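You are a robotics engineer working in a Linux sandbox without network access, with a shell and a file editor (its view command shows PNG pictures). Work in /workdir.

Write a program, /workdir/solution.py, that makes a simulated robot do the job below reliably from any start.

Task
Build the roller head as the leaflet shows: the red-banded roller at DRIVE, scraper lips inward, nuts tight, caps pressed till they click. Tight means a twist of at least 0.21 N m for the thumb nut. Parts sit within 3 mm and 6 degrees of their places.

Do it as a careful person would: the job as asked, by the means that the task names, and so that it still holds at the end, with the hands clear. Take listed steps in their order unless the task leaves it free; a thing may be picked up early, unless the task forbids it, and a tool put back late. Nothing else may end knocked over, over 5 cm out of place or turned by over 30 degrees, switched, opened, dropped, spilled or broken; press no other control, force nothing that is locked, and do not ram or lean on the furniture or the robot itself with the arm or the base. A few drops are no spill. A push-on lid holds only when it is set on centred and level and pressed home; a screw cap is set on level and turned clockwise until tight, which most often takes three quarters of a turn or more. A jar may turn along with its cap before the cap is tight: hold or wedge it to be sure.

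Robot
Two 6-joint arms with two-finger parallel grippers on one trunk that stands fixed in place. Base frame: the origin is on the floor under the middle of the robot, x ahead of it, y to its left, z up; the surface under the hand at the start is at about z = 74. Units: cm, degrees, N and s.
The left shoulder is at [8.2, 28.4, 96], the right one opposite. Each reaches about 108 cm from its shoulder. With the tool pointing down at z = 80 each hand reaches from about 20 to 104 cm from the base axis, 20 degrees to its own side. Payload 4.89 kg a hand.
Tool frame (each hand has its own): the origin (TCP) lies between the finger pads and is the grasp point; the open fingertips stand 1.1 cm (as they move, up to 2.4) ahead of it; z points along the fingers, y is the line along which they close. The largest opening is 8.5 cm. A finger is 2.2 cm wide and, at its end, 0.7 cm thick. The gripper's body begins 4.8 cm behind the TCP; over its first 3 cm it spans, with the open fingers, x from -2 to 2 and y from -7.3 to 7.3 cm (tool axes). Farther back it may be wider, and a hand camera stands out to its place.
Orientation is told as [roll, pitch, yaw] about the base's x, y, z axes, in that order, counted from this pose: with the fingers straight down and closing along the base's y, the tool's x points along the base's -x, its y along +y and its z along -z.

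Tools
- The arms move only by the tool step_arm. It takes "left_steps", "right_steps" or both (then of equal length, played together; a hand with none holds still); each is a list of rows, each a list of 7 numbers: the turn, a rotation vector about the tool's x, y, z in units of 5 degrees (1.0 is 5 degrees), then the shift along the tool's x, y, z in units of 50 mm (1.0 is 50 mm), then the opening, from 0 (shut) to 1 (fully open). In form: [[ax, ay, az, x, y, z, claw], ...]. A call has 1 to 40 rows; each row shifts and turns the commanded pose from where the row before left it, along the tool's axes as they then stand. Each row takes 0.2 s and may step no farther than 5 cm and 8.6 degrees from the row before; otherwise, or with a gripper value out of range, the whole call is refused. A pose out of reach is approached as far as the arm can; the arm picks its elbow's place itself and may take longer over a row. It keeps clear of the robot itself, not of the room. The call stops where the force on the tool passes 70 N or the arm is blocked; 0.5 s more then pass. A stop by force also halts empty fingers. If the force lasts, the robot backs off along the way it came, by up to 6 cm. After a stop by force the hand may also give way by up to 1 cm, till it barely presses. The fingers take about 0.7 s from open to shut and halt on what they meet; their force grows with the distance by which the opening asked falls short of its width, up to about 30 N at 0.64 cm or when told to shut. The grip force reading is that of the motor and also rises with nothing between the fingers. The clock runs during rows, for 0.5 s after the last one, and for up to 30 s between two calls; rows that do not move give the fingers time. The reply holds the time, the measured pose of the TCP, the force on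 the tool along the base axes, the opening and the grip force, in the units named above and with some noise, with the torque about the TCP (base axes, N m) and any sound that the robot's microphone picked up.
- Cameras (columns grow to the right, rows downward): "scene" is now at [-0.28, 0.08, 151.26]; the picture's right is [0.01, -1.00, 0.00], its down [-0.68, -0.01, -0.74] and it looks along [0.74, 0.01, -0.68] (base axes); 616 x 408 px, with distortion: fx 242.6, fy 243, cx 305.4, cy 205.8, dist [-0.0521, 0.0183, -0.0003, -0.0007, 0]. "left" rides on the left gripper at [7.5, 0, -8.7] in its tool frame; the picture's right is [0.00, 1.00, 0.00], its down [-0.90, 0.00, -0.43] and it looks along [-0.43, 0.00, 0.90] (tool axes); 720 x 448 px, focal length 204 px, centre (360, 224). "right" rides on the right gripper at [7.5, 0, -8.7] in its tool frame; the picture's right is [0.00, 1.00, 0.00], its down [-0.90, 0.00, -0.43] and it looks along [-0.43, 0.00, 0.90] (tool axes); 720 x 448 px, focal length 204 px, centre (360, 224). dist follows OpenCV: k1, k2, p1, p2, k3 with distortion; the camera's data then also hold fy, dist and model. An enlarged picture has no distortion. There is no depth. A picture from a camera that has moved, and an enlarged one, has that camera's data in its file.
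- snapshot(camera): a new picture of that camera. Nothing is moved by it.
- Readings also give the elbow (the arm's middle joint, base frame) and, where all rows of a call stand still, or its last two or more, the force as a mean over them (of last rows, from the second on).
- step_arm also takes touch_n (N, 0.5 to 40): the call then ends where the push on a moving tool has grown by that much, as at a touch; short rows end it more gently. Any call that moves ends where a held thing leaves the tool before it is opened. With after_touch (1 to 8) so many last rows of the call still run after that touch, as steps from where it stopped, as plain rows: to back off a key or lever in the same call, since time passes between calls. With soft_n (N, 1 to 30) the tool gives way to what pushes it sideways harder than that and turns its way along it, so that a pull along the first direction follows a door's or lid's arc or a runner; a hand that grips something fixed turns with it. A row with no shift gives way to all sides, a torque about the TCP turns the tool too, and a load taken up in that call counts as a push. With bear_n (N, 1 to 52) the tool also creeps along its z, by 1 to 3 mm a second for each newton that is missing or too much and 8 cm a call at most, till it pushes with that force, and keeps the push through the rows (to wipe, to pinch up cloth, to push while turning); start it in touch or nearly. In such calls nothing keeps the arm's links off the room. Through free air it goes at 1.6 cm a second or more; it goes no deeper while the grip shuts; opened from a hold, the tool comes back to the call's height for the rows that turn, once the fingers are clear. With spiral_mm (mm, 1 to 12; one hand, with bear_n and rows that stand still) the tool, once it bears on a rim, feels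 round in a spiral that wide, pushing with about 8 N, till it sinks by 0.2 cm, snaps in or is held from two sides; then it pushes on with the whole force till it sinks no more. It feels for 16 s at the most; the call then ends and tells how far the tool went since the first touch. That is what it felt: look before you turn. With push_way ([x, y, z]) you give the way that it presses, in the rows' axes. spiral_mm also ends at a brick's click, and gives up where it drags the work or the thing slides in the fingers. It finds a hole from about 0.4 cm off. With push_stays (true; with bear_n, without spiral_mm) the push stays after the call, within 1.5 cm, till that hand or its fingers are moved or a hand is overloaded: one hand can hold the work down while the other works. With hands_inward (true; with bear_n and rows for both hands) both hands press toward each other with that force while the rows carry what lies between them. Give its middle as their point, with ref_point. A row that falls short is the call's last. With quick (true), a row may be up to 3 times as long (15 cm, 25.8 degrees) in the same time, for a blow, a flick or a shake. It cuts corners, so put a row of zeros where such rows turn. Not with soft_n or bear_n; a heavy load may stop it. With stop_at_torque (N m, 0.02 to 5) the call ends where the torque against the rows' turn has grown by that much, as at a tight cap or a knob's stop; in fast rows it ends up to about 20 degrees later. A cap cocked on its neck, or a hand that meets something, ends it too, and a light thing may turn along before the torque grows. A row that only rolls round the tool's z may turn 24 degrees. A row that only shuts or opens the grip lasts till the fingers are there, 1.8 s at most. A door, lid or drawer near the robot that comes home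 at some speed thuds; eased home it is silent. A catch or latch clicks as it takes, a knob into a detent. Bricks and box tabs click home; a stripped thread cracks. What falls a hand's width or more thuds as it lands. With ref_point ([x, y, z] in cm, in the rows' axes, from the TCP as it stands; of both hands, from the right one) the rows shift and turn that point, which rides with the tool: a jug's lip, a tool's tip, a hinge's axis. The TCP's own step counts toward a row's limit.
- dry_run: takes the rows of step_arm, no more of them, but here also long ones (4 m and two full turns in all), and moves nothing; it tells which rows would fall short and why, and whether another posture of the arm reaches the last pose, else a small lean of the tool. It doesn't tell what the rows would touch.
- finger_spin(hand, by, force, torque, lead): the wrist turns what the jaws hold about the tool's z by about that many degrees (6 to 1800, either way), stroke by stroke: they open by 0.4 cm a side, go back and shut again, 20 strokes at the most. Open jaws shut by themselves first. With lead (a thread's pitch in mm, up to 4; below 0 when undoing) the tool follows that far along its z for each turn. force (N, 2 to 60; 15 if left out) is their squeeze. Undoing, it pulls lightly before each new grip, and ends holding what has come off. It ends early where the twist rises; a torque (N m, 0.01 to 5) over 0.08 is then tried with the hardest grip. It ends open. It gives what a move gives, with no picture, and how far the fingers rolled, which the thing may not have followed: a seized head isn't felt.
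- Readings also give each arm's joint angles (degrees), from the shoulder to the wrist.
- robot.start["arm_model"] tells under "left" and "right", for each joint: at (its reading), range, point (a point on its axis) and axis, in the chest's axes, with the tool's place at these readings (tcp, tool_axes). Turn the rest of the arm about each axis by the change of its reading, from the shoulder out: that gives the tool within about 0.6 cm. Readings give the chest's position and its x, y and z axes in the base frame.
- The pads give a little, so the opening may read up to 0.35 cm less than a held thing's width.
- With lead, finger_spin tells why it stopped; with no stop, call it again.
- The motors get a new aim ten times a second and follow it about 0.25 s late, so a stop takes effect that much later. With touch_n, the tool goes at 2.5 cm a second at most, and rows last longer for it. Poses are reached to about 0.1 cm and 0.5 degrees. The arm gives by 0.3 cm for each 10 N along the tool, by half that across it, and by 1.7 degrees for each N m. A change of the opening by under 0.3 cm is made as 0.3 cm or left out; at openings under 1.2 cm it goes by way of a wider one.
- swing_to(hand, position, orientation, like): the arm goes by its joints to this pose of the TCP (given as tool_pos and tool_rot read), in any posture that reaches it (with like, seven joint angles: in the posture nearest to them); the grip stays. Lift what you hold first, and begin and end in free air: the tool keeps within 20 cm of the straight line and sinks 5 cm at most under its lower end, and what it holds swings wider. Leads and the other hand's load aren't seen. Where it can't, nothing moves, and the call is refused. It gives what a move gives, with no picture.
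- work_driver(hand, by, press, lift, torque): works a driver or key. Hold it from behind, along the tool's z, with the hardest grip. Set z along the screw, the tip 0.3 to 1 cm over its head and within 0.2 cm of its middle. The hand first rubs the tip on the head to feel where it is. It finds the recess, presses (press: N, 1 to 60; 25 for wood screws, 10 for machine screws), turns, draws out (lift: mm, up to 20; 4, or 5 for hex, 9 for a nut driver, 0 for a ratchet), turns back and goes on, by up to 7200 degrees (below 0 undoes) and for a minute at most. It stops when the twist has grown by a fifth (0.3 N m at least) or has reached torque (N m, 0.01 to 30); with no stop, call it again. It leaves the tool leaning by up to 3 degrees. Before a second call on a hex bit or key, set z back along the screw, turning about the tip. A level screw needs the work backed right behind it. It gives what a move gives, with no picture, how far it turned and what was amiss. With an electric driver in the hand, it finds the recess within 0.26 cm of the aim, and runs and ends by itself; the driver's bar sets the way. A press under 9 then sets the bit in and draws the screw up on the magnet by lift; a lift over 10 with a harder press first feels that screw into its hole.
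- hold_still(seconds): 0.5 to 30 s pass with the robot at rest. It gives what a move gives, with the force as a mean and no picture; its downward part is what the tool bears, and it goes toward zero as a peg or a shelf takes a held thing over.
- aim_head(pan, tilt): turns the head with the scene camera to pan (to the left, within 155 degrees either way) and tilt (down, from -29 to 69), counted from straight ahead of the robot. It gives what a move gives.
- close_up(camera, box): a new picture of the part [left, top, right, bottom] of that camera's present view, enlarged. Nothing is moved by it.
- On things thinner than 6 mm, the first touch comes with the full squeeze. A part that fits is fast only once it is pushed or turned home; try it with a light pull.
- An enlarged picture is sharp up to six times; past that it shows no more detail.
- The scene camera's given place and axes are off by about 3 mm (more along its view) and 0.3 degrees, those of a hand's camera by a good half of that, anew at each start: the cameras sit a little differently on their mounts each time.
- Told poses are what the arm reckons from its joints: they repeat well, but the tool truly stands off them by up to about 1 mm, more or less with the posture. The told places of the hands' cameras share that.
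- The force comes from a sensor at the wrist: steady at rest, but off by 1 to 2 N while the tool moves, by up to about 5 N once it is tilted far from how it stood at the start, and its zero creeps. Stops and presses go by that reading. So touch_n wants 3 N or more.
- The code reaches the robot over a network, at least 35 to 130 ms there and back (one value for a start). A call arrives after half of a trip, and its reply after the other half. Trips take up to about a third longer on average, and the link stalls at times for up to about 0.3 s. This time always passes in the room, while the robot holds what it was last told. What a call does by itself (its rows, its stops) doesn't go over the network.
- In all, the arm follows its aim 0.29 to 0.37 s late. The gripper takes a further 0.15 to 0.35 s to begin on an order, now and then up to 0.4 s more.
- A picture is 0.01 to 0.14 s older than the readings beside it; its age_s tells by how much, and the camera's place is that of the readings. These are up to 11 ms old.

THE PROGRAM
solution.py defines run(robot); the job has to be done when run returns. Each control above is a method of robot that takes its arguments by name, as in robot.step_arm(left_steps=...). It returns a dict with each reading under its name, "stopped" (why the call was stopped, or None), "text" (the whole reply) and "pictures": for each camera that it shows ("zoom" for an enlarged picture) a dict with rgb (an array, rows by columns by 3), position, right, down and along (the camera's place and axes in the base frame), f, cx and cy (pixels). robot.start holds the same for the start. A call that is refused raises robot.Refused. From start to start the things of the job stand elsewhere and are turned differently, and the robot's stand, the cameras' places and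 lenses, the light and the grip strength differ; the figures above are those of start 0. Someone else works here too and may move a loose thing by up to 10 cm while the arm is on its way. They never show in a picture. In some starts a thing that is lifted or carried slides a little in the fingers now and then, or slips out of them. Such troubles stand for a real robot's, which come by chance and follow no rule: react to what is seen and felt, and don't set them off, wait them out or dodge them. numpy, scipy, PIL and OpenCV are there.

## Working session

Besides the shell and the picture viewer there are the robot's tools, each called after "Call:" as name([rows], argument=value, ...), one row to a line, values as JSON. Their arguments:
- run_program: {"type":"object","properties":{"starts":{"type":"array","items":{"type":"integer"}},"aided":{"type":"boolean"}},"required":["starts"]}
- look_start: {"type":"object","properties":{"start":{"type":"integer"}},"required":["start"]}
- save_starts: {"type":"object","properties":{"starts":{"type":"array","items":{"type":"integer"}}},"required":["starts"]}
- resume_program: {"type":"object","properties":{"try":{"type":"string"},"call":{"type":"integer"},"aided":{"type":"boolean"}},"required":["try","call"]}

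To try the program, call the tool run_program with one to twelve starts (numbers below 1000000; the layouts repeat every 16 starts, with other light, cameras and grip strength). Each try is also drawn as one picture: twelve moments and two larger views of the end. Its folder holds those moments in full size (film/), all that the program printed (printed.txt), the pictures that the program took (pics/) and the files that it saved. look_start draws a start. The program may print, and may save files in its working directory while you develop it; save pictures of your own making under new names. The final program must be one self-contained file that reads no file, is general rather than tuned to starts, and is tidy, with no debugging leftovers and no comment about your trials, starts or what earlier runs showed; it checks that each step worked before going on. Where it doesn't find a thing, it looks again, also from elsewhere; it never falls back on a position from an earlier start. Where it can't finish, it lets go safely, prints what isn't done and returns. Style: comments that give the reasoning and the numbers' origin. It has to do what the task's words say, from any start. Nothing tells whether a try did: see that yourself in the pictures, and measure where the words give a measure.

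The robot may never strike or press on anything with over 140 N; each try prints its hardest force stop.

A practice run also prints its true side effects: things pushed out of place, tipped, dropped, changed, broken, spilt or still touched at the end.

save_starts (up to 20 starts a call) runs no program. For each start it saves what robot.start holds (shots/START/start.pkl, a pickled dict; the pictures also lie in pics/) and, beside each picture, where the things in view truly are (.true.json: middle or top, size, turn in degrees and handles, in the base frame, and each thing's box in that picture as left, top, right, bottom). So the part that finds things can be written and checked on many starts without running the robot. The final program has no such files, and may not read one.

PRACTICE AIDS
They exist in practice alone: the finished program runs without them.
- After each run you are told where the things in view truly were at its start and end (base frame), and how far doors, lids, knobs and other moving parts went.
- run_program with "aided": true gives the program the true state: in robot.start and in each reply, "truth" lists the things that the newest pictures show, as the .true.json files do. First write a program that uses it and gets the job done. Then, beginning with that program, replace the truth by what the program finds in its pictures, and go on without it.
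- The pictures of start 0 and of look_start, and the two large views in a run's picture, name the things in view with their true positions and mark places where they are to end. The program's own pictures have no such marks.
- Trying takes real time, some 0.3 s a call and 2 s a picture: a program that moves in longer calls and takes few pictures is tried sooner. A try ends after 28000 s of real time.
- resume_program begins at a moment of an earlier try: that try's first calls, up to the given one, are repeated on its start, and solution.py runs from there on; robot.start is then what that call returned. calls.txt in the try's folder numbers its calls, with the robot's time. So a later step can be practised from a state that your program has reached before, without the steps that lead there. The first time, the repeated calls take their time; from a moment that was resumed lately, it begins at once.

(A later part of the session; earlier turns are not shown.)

```bash
cd /workdir && ls src dev && wc -l src/*.py solution.py && cat src/n_work.py
```

```text
dev:
a.png
b.png
benches
build.sh
d1.txt
d2.txt
dimfit.py
dimfit2.py
dims.py
dims2.py
drop.py
dry.py
dry_after.txt
dry_before.txt
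ed.py
env.py
exp.py
f.sh
fr.py
g.sh
l_plan_new.py
lay.png
lay.py
lg.sh
mkb.py
mont.py
pb.py
rec.py
resume.txt
s.sh
src_c4
src_c5
src_c6
src_c7
src_c8
st.py
st2.py
st3.py
st4.py
st5.py
t.py
t1.py
t2.py
t3.py
t4.py
t5.py
t6.py
tf.py
th.py
tm.py
tp.py
why.py
x.py
x1.py
x2.py
x3.py
x4.py
x5.py
x6.py
x7.py
xlib.py

src:
a_geom.py
b_kin.py
c_shape.py
d_parts.py
e_view.py
f_body.py
g_bench.py
h_arm.py
i_head.py
j_find.py
k_eyes.py
l_plan.py
m_seats.py
n_work.py
   123 src/a_geom.py
    77 src/b_kin.py
   197 src/c_shape.py
   213 src/d_parts.py
   188 src/e_view.py
    80 src/f_body.py
   157 src/g_bench.py
   282 src/h_arm.py
    42 src/i_head.py
   317 src/j_find.py
   207 src/k_eyes.py
   453 src/l_plan.py
    65 src/m_seats.py
   490 src/n_work.py
  2940 solution.py
  5831 total
# ---------------------------------------------------------------------------
# Handling the parts
# ---------------------------------------------------------------------------

GIVE = 0.015  # cm that the arm yields sideways to each newton (the robot's own figure)


def following(kind, old, new):
    """The least move that takes a part from one pose to the like of another."""
    if len(kind.same) > 4:  # round, so its turn about its own axis means nothing
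        axes = turn_onto(old[:3, 2], new[:3, 2])
        return shift(apply(new, kind.middle)) @ axes @ shift(-apply(old, kind.middle))
    return min(new @ kind.same, key=lambda pose: gap(pose, old)[1]) @ inverse(old)


class Screwing:
    """Runs a nut down stroke by stroke, about its own axis however the tool has to lean."""

    TIGHT = 0.25  # N m: the 0.21 asked for, and more than the 0.03 by which a reading scatters
    AIM = 0.3  # N m: about what the pads can give before they slip

    def __init__(self, eyes, nut, arm, hold, bearings):
        self.eyes, self.nut, self.arm, self.hold, self.bearings = eyes, nut, arm, hold, bearings
        self.twists = [0, 0]

    @property
    def twist(self):
        """The greatest twist that two readings bear out; one alone may be a jolt."""
        return sorted(self.twists)[-2]

    def tool(self, angle):
        return shift(self.nut.pose[:3, 3]) @ turn(Z, angle) @ self.hold.pose

    def descent(self, angle):
        """How the nut has gone down its thread when a stroke has come to this bearing."""
        return PITCH * (angle - self.bearings[0]) / 360 * Z

    def measure(self, spread):
        """Corrects the nut's place; False if it does not show there."""
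        nut = self.nut
        fit = self.eyes.measure(nut, [self.arm.look(nut.hull(), 0.5)], 0.2, stiffness(spread, 0.5))
        nut.pose = placed(nut.pose, fit.pose[:3, 3])
        return fit.score > FAINT

    def spin(self, stop):
        """One quick stroke: whether it met a torque of stop, and the bearing that it reached."""
        arm = self.arm
        free = arm.follow([shift(self.descent(angle)) @ self.tool(angle) for angle in self.bearings],
                          stop_at_torque=stop)
        reached = min(self.bearings, key=lambda angle: gap(self.tool(angle), arm.aim)[1])
        arm.wait(3)
        return not free, reached

    def heave(self, force, torque):
        """Turns by steps of 2 degrees and reads the twist, from the readings with open fingers.

        A torque stop would come late and then turn back.  Gives the same as spin.
        """
        arm, first = self.arm, len(self.twists)
        # Slipping pads have most purchase as they leave one of the nut's 12 flats; 40 degrees pass one.
        for reached in np.arange(self.bearings[0], self.bearings[-1], -2)[1:21]:
            arm.follow([self.tool(reached)] * 3)
            lever = (arm.pose[:3, 3] - self.nut.pose[:3, 3]) / 100
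            self.twists.append((arm.torque - torque + np.cross(lever, arm.force - force))[2])
            if self.twist > self.AIM:
                break
        LOG("  twists", np.array(self.twists[first:]))
        return max(self.twists[first:]) > 0.1, reached

    def run(self):
        """Starts and ends with the open fingers round the nut."""
        arm, hold, bearings = self.arm, self.hold, self.bearings
        snug, stop, heaves = False, 0.12, 0
        for _ in range(int(3600 / np.ptp(bearings)) + 12):  # ten turns, where the thread needs about six
            arm.wait(2)
            force, torque = arm.force, arm.torque
            arm.open_to(0)
            if abs(arm.opening - hold.width) > 0.4:
                return
            if snug:
                snug, reached = self.heave(force, torque)
                heaves += snug
                if not snug:  # the stop was false: the reading also changes as a leaning tool goes round
                    stop = min(stop + 0.04, 0.24)
            else:
                snug, reached = self.spin(stop)
            held = arm.force
            arm.open_to(hold.opening)
            if self.twist > self.AIM or heaves > 3:
                return
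            arm.wait(2)
            LOG("  stroke", snug, bearings[0] - reached, "force", held - arm.force, "high", round(self.nut.pose[2, 3], 2))
            # The sideways pull tells how far the axis was missed; half of that is made good.
            missed = GIVE * (held - arm.force) * [1, 1, 0]
            self.nut.pose = shift(missed / 2 + self.descent(reached)) @ self.nut.pose
            arm.follow([self.tool(angle) for angle in bearings[::-1] if angle > reached]
                       + [self.tool(bearings[0])] * 3)
            if not self.measure([0.002, 0.002, 0.1]):  # only its height is taken from the picture
                return
            arm.line(self.tool(bearings[0]))


class Fitter:
    """Builds the roller head."""

    HOME = 0.25  # a part counts as home within this, a little under the 3 mm asked for

    def __init__(self, robot):
        self.link, self.bench = Link(robot), Bench()
        self.arms = [Arm(self.link, hand, self.bench) for hand in HANDS]
        self.eyes = Eyes(self.link, self.bench, self.arms)
        self.planner = Planner(self.bench, self.arms)
        self.steps = leaflet(self.bench)

    # ----- taking a part -----

    def pick(self, move):
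        """Takes a part up; False if, seen from near, it lies so that the move needs planning anew."""
        arm, thing, hold, planned = move.arm, move.thing, move.hold, move.thing.pose
        back = shift(0, 0, -hold.standoff)
        self.eyes.make_way(arm)
        wide = round(min(hold.opening + 2, FULL_OPENING), 1)  # so that the fingers hide less
        arm.spread(wide if arm.gaps([move.pick @ back], wide).min() > 1 else hold.opening)
        arm.travel(move.pick @ back)
        # Anything may have been moved meanwhile, the part or what lies round it.
        self.eyes.glance(arm, thing.middle)
        if thing not in self.bench.things:
            raise Trouble(f"the {thing.kind.name} is no longer where it was")
        view = arm.look(thing.hull(), 0.5)
        thing.pose = self.eyes.measure(thing, [view], 0.15, stiffness([0.2, 0.2, 0.05], 1)).pose
        tool = following(thing.kind, planned, thing.pose) @ move.pick
        distance, angle = gap(tool, move.pick)
        room = arm.gaps(between(tool @ back, tool, 1), hold.opening, [thing]).min()
        if distance > 1 or angle > 6 or room < -0.08:  # the neighbours' margins cover that much
            LOG("  replan", distance, angle)
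            return False
        arm.open_to(hold.opening)
        arm.settle(tool @ back)
        arm.line(tool, 0.5, touch_n=6)
        arm.wait(2)
        LOG("  at", difference(arm.pose, tool) * [10, 10, 10, 1, 1, 1])
        if gap(arm.pose, tool)[0] < 0.3:
            arm.open_to(0)
        LOG("  gripped", arm.opening, hold.width, arm.force, self.link.reply[f"{arm.hand}_grip_force"])
        if not -0.5 < arm.opening - hold.width < 0.3:  # the pads give by up to 0.35 cm
            thing.inspected = False
            arm.withdraw(hold)
            raise Trouble(f"the fingers missed the {thing.kind.name}")
        arm.take(thing)
        up = shift(move.start.rise * Z) @ arm.aim
        if not arm.follow(between(arm.aim, up, 0.5) + [up] * 3, touch_n=15):
            raise Trouble(f"the {thing.kind.name} did not come up")
        self.link.clicked = False  # any click from now on is this part's
        self.check_grasp(arm)
        return True

    def check_grasp(self, arm):
        """Measures how the part really sits in the fingers."""
        thing, shape = arm.load, arm.load.kind.shape
        fit = self.eyes.measure(thing, [arm.look(thing.hull(), 0.5)], 0.3, stiffness(0.3, 3))
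        if fit.score < 0.55:
            # Between flat pads it can only have slid along them or swung about the closing line.
            pads, view = arm.pose @ shift(0, 0, fingertip(arm.opening) - 0.8), arm.look(thing.hull(), 2)
            slips = itertools.product((0, -0.7, 0.7), (0, -0.7, 0.7), range(-45, 46, 15))
            guesses = [pads @ shift(x, 0, z) @ turn(Y, swing) @ inverse(pads) @ thing.pose
                       for x, z, swing in slips]
            guesses = [Fit(shape, guess, [view], 0.35, stiffness(0.4, 8), 200).pose for guess in guesses]
            guesses.sort(key=lambda pose: -view.agreement(shape, pose))
            rival = max((Fit(shape, guess, [view], 0.1, stiffness(0.2, 3)) for guess in guesses[:6]),
                        key=lambda fit: fit.score)
            fit = rival if rival.score > fit.score + 0.1 else fit
            LOG("    regrasp", fit.score, difference(fit.pose, thing.pose))
        if fit.score < (FAINT if thing.kind is NUT else SHOWN):
            raise Trouble(f"the {thing.kind.name} has shifted in the fingers")
        thing.pose, arm.grasp = fit.pose, inverse(arm.pose) @ fit.pose

    def slide(self, thing):
        """Slides a part that cannot be gripped into the open."""
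        arm, tool, stroke, run_up = self.planner.sliding(thing)
        LOG("DRAG", thing.kind.name, arm.hand, tool[:3, 3], tool[:3, 2], stroke, run_up)
        way, above = unit(stroke), shift((1.5 + np.ptp(thing.hull()[:, 2]) * (run_up > 0)) * Z)
        thing.slid.append((thing.middle, way))
        self.eyes.make_way(arm)
        arm.spread(0)
        arm.travel(above @ tool)
        arm.settle(above @ tool)
        arm.line(tool, 0.2, touch_n=4)
        path = [arm.aim] * 3 + between(arm.aim, shift(stroke) @ arm.aim, 0.2)
        if run_up:
            arm.follow(path, touch_n=8)  # less than it takes to shift the frame
        else:  # the pads are rubber and the table is smooth, so a light push takes the part along
            arm.follow(path, bear_n=6, push_way=(-tool[2, :3]).tolist())
        moved = max((arm.pose - tool)[:3, 3] @ way - run_up, 0)
        thing.pose, thing.inspected = shift(moved * way) @ thing.pose, False
        arm.line(shift(1.5 * Z - 0.5 * way) @ arm.aim, 0.5, touch_n=10)

    # ----- putting it down -----

    def put_down(self, arm, places, drops=None):
        """Sets the load down on the handiest of some (pose, cost) pairs."""
        thing = arm.load
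        goal, drop = self.planner.landing(arm, places, drops=drops)
        arm.travel(shift(Planner.LIFT * Z) @ goal @ inverse(arm.grasp))
        with contextlib.suppress(Trouble):  # if it cannot be seen, the touch still finds the floor
            self.check_grasp(arm)
        tool = shift(drop * Z) @ goal @ inverse(arm.grasp)
        arm.settle(shift((Planner.LIFT - drop) * Z) @ tool)
        arm.line(shift(-0.15 * (drop == 0) * Z) @ tool, 0.2, touch_n=4)
        arm.wait(2)
        LOG("  put down", drop, difference(arm.pose, tool) * [10, 10, 10, 1, 1, 1], arm.force)
        arm.withdraw(arm.hold)
        thing.pose, thing.inspected = thing.kind.upright(goal), False

    def line_up(self, arm, seat, hover):
        """Measures a seat with the camera that also measures the grasp, so that errors cancel."""
        bench, steady = self.bench, stiffness(0.08, 0.15)
        mouth = np.concatenate([apply(seat.pose(), 0.7 * circle(8) + height * Z)
                                for height in (seat.depth, seat.depth - 1.5)])
        arm.travel(self.eyes.peephole(arm, hover, mouth))
        self.check_grasp(arm)
        near, wide = arm.look(mouth, 1.5), arm.look(bench.frame.hull())
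        if self.eyes.measure(bench.assembly(), [wide], 0.2, steady, bench.standing).score < SHOWN:
            bench.frame.inspected = False
            raise Trouble("the frame has moved")
        fit = self.eyes.measure(bench.frame, [near, wide], 0.2, steady)
        if fit.score > 0.45:  # else too little of it shows to better what is known
            bench.move_frame(fit.pose)
        if seat.shaft:  # it may turn and lean, but stays in its lower bush
            seat.shaft.pose = self.eyes.measure(seat.shaft, [near], 0.1, stiffness(0.02, [0.3, 0.3, 5])).pose

    def fit(self, arm, seat):
        """Takes the load to its seat and lets go of it there."""
        thing, above = arm.load, shift(seat.rise * Z)
        for _ in range(3):
            goal, drop = self.planner.landing(arm, [(seat.pose(), 0)], seat)
            self.line_up(arm, seat, self.planner.hover(arm, above @ goal))
            goal = following(thing.kind, goal, seat.pose()) @ goal
            arm.travel(self.planner.hover(arm, above @ goal))
            hold = arm.hold
            with contextlib.suppress(Dropped):  # from here it may well drop into place
                for _ in range(3):  # till it no longer slides in the fingers
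                    before = arm.grasp
                    self.check_grasp(arm)
                    arm.settle(self.planner.hover(arm, above @ goal))
                    if gap(before, arm.grasp)[0] < 0.15:
                        break
                hover = arm.aim
                if not self.insert(arm, seat, goal, drop):
                    arm.line(placed(arm.aim, [*arm.aim[:2, 3], hover[2, 3]]), 0.5)
                    self.check_grasp(arm)
                    continue
            landed = thing.kind.upright(thing.pose)
            arm.withdraw(hold)
            if seat.kind is GEAR:  # how its teeth stand matters to the other gear
                thing.pose = placed(landed, goal[:3, 3])
            else:
                thing.pose = following(thing.kind, landed, seat.pose()) @ landed
            seat.part, thing.built = thing, True
            self.check_seat(arm, seat)
            return
        raise Trouble(f"the {seat.name} would not go on")

    def insert(self, arm, seat, goal, drop):
        """Brings the load down from over its seat; False if it will not go."""
        if seat.kind is NUT:  # it meets the thread 0.9 cm short of the plate, and must catch it
            if not self.lower(arm, shift(0.95 * Z) @ goal):
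                return False
            arm.follow([turn_about(goal[:3, 3], Z, -angle) @ arm.aim for angle in range(8, 65, 8)])
            return True
        mates = [gear for gear in self.bench.all(GEAR) if gear.built]
        if seat.kind is GEAR and mates:  # on its square but over the other gear, turn teeth to gaps
            if not self.lower(arm, shift(1.7 * Z) @ goal):
                return False
            line = bearing(mates[0].middle - goal[:3, 3])
            phase = 2 * line + TOOTH / 2 - bearing(mates[0].pose[:3, 0]) - bearing(goal[:3, 0])
            angle, start = wrap(phase, TOOTH), arm.aim
            LOG("  mesh", angle)
            # It has 4 degrees of play on the square, so it goes that much farther and back.
            for twist in (turn_about(goal[:3, 3], Z, angle + extra) for extra in (4 * np.sign(angle), 0)):
                arm.line(twist @ start, swing=3)
                arm.wait(3)
            seat.shaft.pose = twist @ seat.shaft.pose
        return self.lower(arm, shift(drop * Z) @ goal)

    def lower(self, arm, goal):
        """Goes straight down till the load is at a pose's height; False if it stays on a rim."""
        level, free, searches = (arm.aim + goal - arm.aim @ arm.grasp)[2, 3], arm.force, 0
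        # No rim is met this near the end; what a firm push leaves of it is pressed home later.
        within = {NUT: 0.22, PLATE: 1.2, SCRAPER: 1.2}.get(arm.load.kind, 0.45)
        for _ in range(12):
            # Aiming 0.3 cm too deep presses it home with about 7 N, as the arm gives.
            arm.line(placed(arm.aim, [*arm.aim[:2, 3], level - 0.3]), 0.25, touch_n=7)
            arm.wait(3)
            felt, short = arm.force - free, arm.pose[2, 3] - level
            LOG("  lowered", difference(arm.pose @ arm.grasp, goal) * [10, 10, 10, 1, 1, 1], felt, arm.torque, bool(self.link.reply["stopped"]))
            # A cap gets no firm push from the fingers: it would click fast wherever they held it.
            if short < (within if searches or arm.load.kind in CAPS else 0.22):
                return True
            if np.linalg.norm(felt[:2]) > 2.5:  # more than the sensor's error: its guide pulls it aside
                arm.line(shift(GIVE * felt * [1, 1, 0]) @ arm.aim)
                arm.wait(2)
            elif searches < 4:
                self.search(arm, searches)
                searches += 1
            else:
                break
        return False

    @staticmethod
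    def search(arm, attempt):
        """Feels for the way in, with the load bearing lightly on something."""
        height = arm.pose[2, 3]
        LOG("  SEARCH", attempt)
        if attempt == 0:  # a firmer push, of about 15 N more, for a part that only rubs
            arm.line(shift(-0.45 * Z) @ arm.aim, 0.15)
        elif arm.load.kind in (GEAR, SPROCKET) and attempt != 2:  # corners of a square, or teeth
            pressed = shift(-0.15 * Z) @ arm.aim
            for angle in np.array([1, 2, -1, -2, -3, 3, 4, -4, 0]) * attempt ** 0.5:
                arm.follow([turn_about(arm.load.pose[:3, 3], Z, angle) @ pressed] * 3)
                if arm.pose[2, 3] < height - 0.12:
                    break
        else:
            arm.follow([arm.aim] * 2, bear_n=10, spiral_mm=2 + attempt, push_way=(-arm.pose[2, :3]).tolist())

    def check_seat(self, arm, seat):
        """Looks whether a part is in its seat, and how far it has yet to go down."""
        thing, view = seat.part, arm.look(apply(seat.pose(), seat.kind.hull), 1.0)
        seated, fits = placed(thing.pose, seat.pose()[:3, 3]), []
        for height in np.arange(0.8 * (seat.kind is NUT), seat.depth + 0.5, 0.5):
            thing.pose = shift(height * Z) @ seated
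            fits.append(self.eyes.measure(thing, [view], 0.25, stiffness([0.1, 0.1, 0.25], 3)))
            if fits[-1].score > SURE:
                break
        fit = max(fits, key=lambda fit: fit.score)
        off, tilt = fit.pose[:3, 3] - seated[:3, 3], angle_between(fit.pose[:3, 2], seated[:3, 2])
        if fit.score < 0.35 or np.linalg.norm(off[:2]) > 0.3 or tilt > 6:  # the task's 3 mm and 6 degrees
            seat.vacate()
            thing.pose, thing.inspected = seated, False
            raise Trouble(f"the {seat.name} is not in its place")
        thing.pose = fit.pose if seat.kind in (GEAR, NUT) or off[2] > self.HOME else seated
        seat.done = self.link.clicked if seat.kind in CAPS else off[2] < self.HOME and seat.kind is not NUT
        LOG("  seat", seat.name, off * 10, seat.done)

    # ----- making it fast -----

    def press(self, seat):
        """Presses a part home with the fingertips: shut on a cap, else astride its shaft or stud."""
        thing, opening = seat.part, 0.0 if seat.kind in (*CAPS, PLATE) else 1.4
        top = apply(seat.pose(), Z * (BARREL_TOP if seat.kind in ROLLERS else seat.kind.height))
        rise = max(thing.pose[2, 3] - seat.pose()[2, 3], seat.depth) + 1.5
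        ways = self.planner.pressings(top, opening, rise, [thing])
        if not ways:
            raise Trouble(f"no way to press on the {thing.kind.name}")
        _, arm, tool = ways[0]
        self.eyes.make_way(arm)
        arm.spread(opening)
        arm.travel(shift(rise * Z) @ tool)
        arm.settle(shift(rise * Z) @ tool)
        for force in (15, 32) if seat.kind in CAPS else (15,):  # push fits take 30 N at the most
            arm.line(shift(-1.6 * Z) @ tool, 0.15, touch_n=force)
            LOG("  pressed", difference(arm.pose, tool)[:3] * 10, arm.force, self.link.clicked)
            if self.link.clicked:
                break
        arm.line(shift(rise * Z) @ tool, 1.0)
        arm.spread(5)
        self.check_seat(arm, seat)
        if not seat.done:
            if thing.pose[2, 3] - seat.pose()[2, 3] > self.HOME:  # it has caught on something: off again
                seat.vacate()
            raise Trouble(f"the {seat.name} did not go home")

    def tighten(self, seat):
        nut = seat.part
        arm, hold, bearings = self.planner.stroke(nut, seat)
        LOG("STROKES", arm.hand, angle_between(hold.pose[:3, 2], -Z), hold.cost, bearings[[0, -1]])
        screwing, back = Screwing(self.eyes, nut, arm, hold, bearings), shift(0, 0, -hold.standoff)
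        self.eyes.make_way(arm)
        arm.spread(hold.opening)
        arm.travel(screwing.tool(bearings[0]) @ back)
        if not screwing.measure(0.1):
            self.check_seat(arm, seat)
        arm.settle(screwing.tool(bearings[0]) @ back)
        arm.line(screwing.tool(bearings[0]), 0.5, touch_n=6)
        screwing.run()
        arm.withdraw(hold)
        LOG("  tight", sorted(screwing.twists)[-3:], nut.pose[2, 3] - seat.pose()[2, 3])
        # A crossed thread is stiff too, so the nut must also be seen to be down on the plate.
        seat.done = screwing.twist > Screwing.TIGHT and nut.pose[2, 3] - seat.pose()[2, 3] < 0.3
        if not seat.done:
            raise Trouble(f"the {seat.name} is not tight")

    # ----- the whole job -----

    def advance(self, seats, attempt):
        """Does the next thing that these seats of one step call for."""
        started = [seat for seat in seats if seat.part]
        if started:
            (self.tighten if started[0].kind is NUT else self.press)(started[0])
            return
        things, strays = self.eyes.find(seats[0].kind), self.bench.strays()
        for seat, thing in itertools.product(seats, strays):
            if seat.holds(thing):
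                seat.part, thing.built = thing, True
                return
        # What has fallen on the frame comes first, or it would be built in.
        things = [thing for thing in strays if thing in things] or strays or things
        wanted = [seat for seat in seats if seat.kind is things[0].kind]
        move = self.planner.next_move(things, wanted) if wanted else self.planner.clearing(things[0])
        if not move and all(thing.inspected for thing in things):
            move = self.planner.unblocking(things)
        thing = move.thing if move else min(things, key=lambda thing: thing.inspected)
        if move: LOG("MOVE" if thing.inspected else "PLAN", thing.kind.name, move.arm.hand, move.seat and move.seat.name, round(move.cost, 1), "lean", round(angle_between(move.pick[:3, 2], -Z)))  # DEV
        if not thing.inspected:
            self.eyes.confirm(thing, attempt)
        elif not move:
            believed = thing.middle
            self.eyes.confirm(thing, attempt)  # it may only seem to lie badly
            if thing.inspected and np.linalg.norm(thing.middle - believed) < 0.5:
                self.slide(thing)
        else:
            self.carry_out(move)

    def carry_out(self, move):
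        try:
            if not self.pick(move):
                return
            if move.seat:
                self.fit(move.arm, move.seat)
            else:
                self.put_down(move.arm, [(move.end.pose, 0)])
        except Trouble:
            move.thing.failed.append(move.hold)
            raise

    def recover(self):
        """Frees the hands and takes them out of the way."""
        for arm in self.arms:
            with contextlib.suppress(Dropped):
                arm.escape()
                if arm.load:
                    self.put_down(arm, self.planner.refuges(arm), (0, 0.4, 1, 2, 3))
            arm.park()

    def work(self, seats):
        """Keeps at one step till it is done; False if it will not be."""
        patience, failed = 16, False
        for attempt in range(40):
            try:
                if failed:
                    self.recover()
                    self.eyes.survey()
                frame, = self.eyes.find(FRAME)
                if not self.eyes.calibrated:
                    self.eyes.calibrate()
                elif failed or not frame.inspected:  # a mishap may have nudged it
                    self.eyes.follow_frame(attempt)
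                failed = False
                self.arms[0].wait(1); CHECKPOINT(self)  # DEV
                self.advance([seat for seat in seats if not seat.done], attempt)
            except Exception as trouble:  # whatever it was, the hands must be got clear
                LOG("TROUBLE", trouble, "" if isinstance(trouble, Trouble) else _tb.format_exc())
                print(f"Setback: {trouble}.")
                patience, failed = patience - getattr(trouble, "weight", 1), True
            if patience <= 0 or all(seat.done for seat in seats):
                break
        return all(seat.done for seat in seats)

    def finish(self):
        """Leaves the hands empty and clear, whatever has happened."""
        for attempt in range(4):
                for arm in self.arms:
                    if arm.load and attempt > 1:  # no place was found for it: down till it rests
                        arm.line(placed(arm.aim, [*arm.aim[:2, 3], self.bench.height]), 0.5, touch_n=5)
                        arm.withdraw(arm.hold)
                self.recover()
                return

    def build(self):
        for seats in self.steps:  # each rests on the one before, so a failed step ends the job
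            if not all(seat.done for seat in seats) and not self.work(seats):
                break
        self.finish()
        undone = [seat.name for seats in self.steps for seat in seats if not seat.done]
        print(f"Not done: {', '.join(undone)}." if undone else "The roller head is built.")


def run(robot):
    if fitter := RESUMED(): return fitter.build()  # DEV
    Fitter(robot).build()
```

```bash
cd /workdir && cat src/m_seats.py src/g_bench.py && cat dev/rec.py dev/build.sh dev/ed.py
```

```text
# ---------------------------------------------------------------------------
# The leaflet
# ---------------------------------------------------------------------------

class Seat:
    """Where a part belongs: its underside at x and z in the frame, entered from above top."""

    HOVER = 1.2  # how far over its guide a part is lined up

    def __init__(self, bench, kind, x, z, top, yaw=0.0):
        self.bench, self.kind, self.x, self.z, self.yaw = bench, kind, x, z, yaw
        self.depth, self.rise = top - z, top - z + self.HOVER
        # These kinds, once on their guides, slide so far down by themselves if the fingers lack room.
        self.drops = {SCRAPER: (0, 2.6), PLATE: (0, 1.0), **dict.fromkeys(CAPS, (0, 0.6))}.get(kind, (0,))
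        self.twists = {NUT: (-32, -64), GEAR: (-15, 15)}.get(kind, ())  # to start the thread, or to mesh
        self.part, self.done = None, False

    @property
    def name(self):
        return self.kind.name + (f" at the {'DRIVE' if self.x > 0 else 'IDLE'} end" if self.x else "")

    @property
    def shaft(self):
        """The roller whose upper end this part goes onto, if any."""
        if abs(self.x) == AXLE and self.z >= SHOULDER:
            return self.bench.all(DRIVE if self.x > 0 else IDLE)[0]
        return None

    def holds(self, thing):
        """Whether a loose part has fallen into this seat, the right way round."""
        pose = self.pose()
        off = thing.pose[:3, 3] - pose[:3, 3]
        return (thing.kind is self.kind and thing.kind not in (GEAR, SPROCKET) and thing.inspected
                and np.linalg.norm(off[:2]) < 0.25 and off[2] < min(self.depth, 1.0)
                and gap(following(thing.kind, thing.pose, pose), np.eye(4))[1] < 5)

    def vacate(self):
        self.part.built, self.part = False, None

    def pose(self):
        if self.shaft:
            return self.shaft.pose @ shift(0, 0, self.z - ROLLER_FOOT)
        return self.bench.frame.pose @ shift(self.x, 0, self.z) @ turn(Z, self.yaw)


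def leaflet(bench):
    """The leaflet's steps 2 to 10, each a list of seats that may be filled in any order."""
    seat = functools.partial(Seat, bench)
    rollers = {AXLE: DRIVE, -AXLE: IDLE}
    pins = {x: ROLLER_FOOT + kind.height for x, kind in rollers.items()}
    squares, cap_depth = ROLLER_FOOT + SQUARE_FOOT, 0.9
    return [[seat(BUSH, x, BASE_TOP - 1, BASE_TOP) for x in rollers],
            [seat(kind, x, ROLLER_FOOT, BASE_TOP + 0.8) for x, kind in rollers.items()],
            [seat(SCRAPER, x, BASE_TOP, STUD_TOP, yaw) for x, yaw in ((POST, 180), (-POST, 0))],
            [seat(PLATE, 0, SHOULDER, pins[AXLE])],
            [seat(BUSH, x, SHOULDER, pins[x]) for x in rollers],
            [seat(NUT, x, PLATE_TOP, STUD_TOP) for x in (POST, -POST)],
            # The drive shaft's square is the longer, which leaves room to turn its gear into mesh.
            [seat(GEAR, -AXLE, squares, pins[-AXLE])],
            [seat(GEAR, AXLE, squares, pins[AXLE])],
            [seat(SPROCKET, AXLE, squares + 1.4, pins[AXLE])],
            [seat(RED_CAP, AXLE, pins[AXLE] - cap_depth, pins[AXLE])],
            [seat(GREEN_CAP, -AXLE, pins[-AXLE] - cap_depth, pins[-AXLE])]]


# ---------------------------------------------------------------------------
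# What stands where
# ---------------------------------------------------------------------------

TABLE = 74.0  # the task's figure
AMPLE = 4.0  # gaps wider than this are not told apart

# Shares of a model's edges that a picture has to bear out.  A true match has 0.6 to 0.9.
SURE = 0.6  # more than shadows and reflections give
FOUND = 0.42  # worth a closer look
SHOWN = 0.4  # for a thing that is expected in that very place
FAINT = 0.28  # the same for a black nut between black fingers


class Trouble(Exception):
    """Something did not work; it may be tried again."""

    weight = 1  # how much of a step's patience it uses up


class Dropped(Trouble):
    """A part has slipped out of the fingers."""


class Missing(Trouble):
    """A thing was looked for everywhere in vain."""

    weight = 7


class Thing:
    def __init__(self, kind, pose, inspected=False, score=1.0):
        self.kind, self.pose, self.score = kind, pose, score
        self.inspected = inspected  # seen from near by a hand camera since it last moved
        self.built = self.held = False
        self.failed = []  # holds that did not bring it to its seat
        self.slid = []  # from where and which way it was to be slid

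    @property
    def loose(self):
        return self.kind in PARTS and not self.built and not self.held

    @property
    def doubtful(self):
        return self.loose and self.score < SURE

    @property
    def margin(self):
        """The berth that it is given: its place may be off, and what is tall topples at a touch."""
        if self.built or self.kind is FRAME:
            return 0.0
        tall = self.loose and np.ptp(self.hull()[:, 2]) > 8
        return (0.1 if self.inspected or self.kind in FIXTURES else 0.5) + 0.6 * tall

    @property
    def middle(self):
        return apply(self.pose, self.kind.middle)

    @property
    def tilt(self):
        return angle_between(self.pose[:3, 2], Z)

    def hull(self):
        return apply(self.pose, self.kind.hull)

    def gaps(self, balls):
        """For each row of balls, the least distance to this thing."""
        hull = self.hull()
        near = np.ones(balls.shape[:-1], bool)
        for axis, (low, high) in enumerate(zip(hull.min(0), hull.max(0))):
            near &= abs(balls[..., axis] - (low + high) / 2) - balls[..., 3] < (high - low) / 2 + AMPLE
        gaps = np.full(near.shape, AMPLE, np.float32)
        if near.any():
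            close = balls[near]
            gaps[near] = self.kind.shape.distance(apply(inverse(self.pose), close[:, :3])) - close[:, 3]
        return np.minimum(gaps.min(-1), AMPLE)


class Bench:
    """The table with the frame, the parts, and the fixtures that must only be kept clear of."""

    def __init__(self):
        self.height = TABLE
        self.outline = None  # the table top's corners
        self.things = []
        self.phantoms = []  # doubtful things that a second look did not bear out

    def all(self, *kinds):
        return [thing for thing in self.things if thing.kind in kinds]

    @property
    def frame(self):
        if not self.all(FRAME):
            raise Trouble("the frame is not to be seen")
        return self.all(FRAME)[0]

    @property
    def standing(self):
        """The frame and all that is built on it."""
        return [self.frame] + [thing for thing in self.things if thing.built]

    def assembly(self):
        """All that stands as one thing, since the parts soon hide most of the frame."""
        kind, back = copy.copy(FRAME), inverse(self.frame.pose)
        kind.shape = Group([(thing.kind.shape, back @ thing.pose) for thing in self.standing])
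        return Thing(kind, self.frame.pose)

    def strays(self):
        """Loose parts that lie on the frame or lean on it."""
        base, back = FRAME.shape.solids[0], inverse(self.frame.pose)
        return [thing for thing in self.things if thing.loose and not thing.doubtful
                and base.side_distance(apply(back @ thing.pose, thing.kind.core)[:, :2]).min() < 0]

    def strike(self, thing):
        if thing in self.things:
            self.things.remove(thing)
            if thing.doubtful:
                self.phantoms.append(thing)

    def inside(self, point):
        """How far a point lies inside the table's edge."""
        return cv2.pointPolygonTest(self.outline, (float(point[0]), float(point[1])), True)

    @staticmethod
    def lies_on(mat, point):
        return abs(apply(inverse(mat.pose), point)[:2]).max() < 12.8

    def floor(self, kind, point):
        """The height on which a thing of this kind would rest at a point."""
        for mat in self.all(*MATS) if kind not in FIXTURES else ():
            if self.lies_on(mat, point):
                return self.height + MAT_TOP + (kind is PLATE and mat.kind is PLATE_MAT)  # on its rails
        return self.height

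    def ledges(self):
        """The built things on which a dropped part may come to lie, the upper first."""
        return [plate for plate in self.all(PLATE) if plate.built] + self.all(FRAME)

    def gaps(self, balls, without=()):
        """Gaps between rows of balls and the table, then each thing near them."""
        gaps = [np.minimum((balls[..., 2] - balls[..., 3]).min(-1) - self.height, AMPLE)]
        flat = balls.reshape(-1, 4)
        low, high = (flat[:, :3] - flat[:, 3:]).min(0), (flat[:, :3] + flat[:, 3:]).max(0)
        for thing in self.things:
            hull = thing.hull()
            near = (hull.min(0) < high + AMPLE).all() and (hull.max(0) > low - AMPLE).all()
            if near and thing not in without:
                gaps.append(thing.gaps(balls) - thing.margin)
        return np.array(gaps)

    def move_frame(self, pose):
        """Takes a better pose for the frame; all that is built goes along."""
        change = pose @ inverse(self.frame.pose)
        for thing in self.standing:
            thing.pose = change @ thing.pose




# ==== development wrapper: records every call for offline replay ====
import pickle as _pk, time as _tm, traceback as _tb, builtins as _bi, os as _os, glob as _gl
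class _Rec:
    def __init__(s, robot):
        s._r = robot; s.start = robot.start; s.Refused = robot.Refused; s.f = open('rec.pkl', 'wb'); s.n = 0; s.t = 0
        s._put('start', {}, robot.start)
    def _put(s, name, kw, r):
        q = dict(r); q['pictures'] = {k: {**p, 'rgb': cv2.imencode('.jpg', p['rgb'][..., ::-1], [1, 97])[1]} for k, p in r.get('pictures', {}).items()}
        _pk.dump((name, kw, q, s.n), s.f); s.f.flush()
    def __getattr__(s, name):
        def f(**kw):
            s.n += 1
            r = getattr(s._r, name)(**kw); s._put(name, kw, r); s.t = r.get('t', s.t); return r
        return f
_log = None; _rec = None
def LOG(*a):
    print(f"[{_rec.n} t{_rec.t:.0f} c{_tm.process_time():.0f}]", *a, file=_log, flush=True)
_KINDS = {k.name: k for k in (*FIXTURES, FRAME, *PARTS)}
class _P(_pk.Pickler):
    def persistent_id(s, o):
        if isinstance(o, Kind): return 'kind:' + o.name
        if isinstance(o, _Rec): return 'robot'
        if isinstance(o, type) and globals().get(o.__name__) is o and o.__module__ == Fitter.__module__: return 'class:' + o.__name__
class _U(_pk.Unpickler):
    def persistent_load(s, i):
        return _rec if i == 'robot' else _KINDS[i[5:]] if i.startswith('kind:') else globals()[i[6:]]
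def CHECKPOINT(fitter):
    _os.makedirs('ck', exist_ok=True)
    with open(f'ck/{_rec.n}.pkl', 'wb') as f: _P(f).dump((fitter, _rec.start))
    LOG('CHECKPOINT')
def RESUMED():
    """The fitter of the checkpoint whose readings match robot.start, or None."""
    if _rec.start['t'] == 0: return None
    run, n = open('/workdir/dev/resume.txt').read().split()
    fitter, _rec.start = _U(open(_gl.glob(f'/workdir/runs/{run}*/ck/{n}.pkl')[0], 'rb')).load()
    for t in fitter.bench.things: t.__dict__.setdefault('slid', [])
    _rec.n = int(n); LOG('resumed', run, n, fitter.link.reply['t'], _rec._r.start['t'], [gap(tool_pose(_rec._r.start, a.hand), a.pose) for a in fitter.arms])
    return fitter
_main = run
def run(robot):
    global _log, _rec
    np.set_printoptions(precision=2, suppress=True, linewidth=200)
    _log = open('log.txt', 'w'); _rec = _Rec(robot)
    try: _main(_rec)
    except Exception:
        LOG(_tb.format_exc()); print('CRASH', _tb.format_exc()[-300:])
    LOG('end')
#!/bin/bash
# build.sh final | build.sh [extra files after src, e.g. experiments]
cd /workdir
if [ "$1" = final ]; then cat src/*.py | grep -v -e '^ *LOG(' -e '# DEV$' > solution.py
else cat src/*.py "$@" dev/rec.py > solution.py; fi
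python -m py_compile solution.py && wc -l solution.py
def sub(path,a,b,count=1):
    path='/workdir/src/'+path.removesuffix('.py')+'.py'; s=open(path).read(); assert s.count(a)>=1,(path,a); open(path,'w').write(s.replace(a,b,count))
def btw(path,a,b,new):
    path='/workdir/src/'+path.removesuffix('.py')+'.py'; s=open(path).read(); i=s.index(a); j=s.index(b,i); open(path,'w').write(s[:i]+new+s[j:])
```

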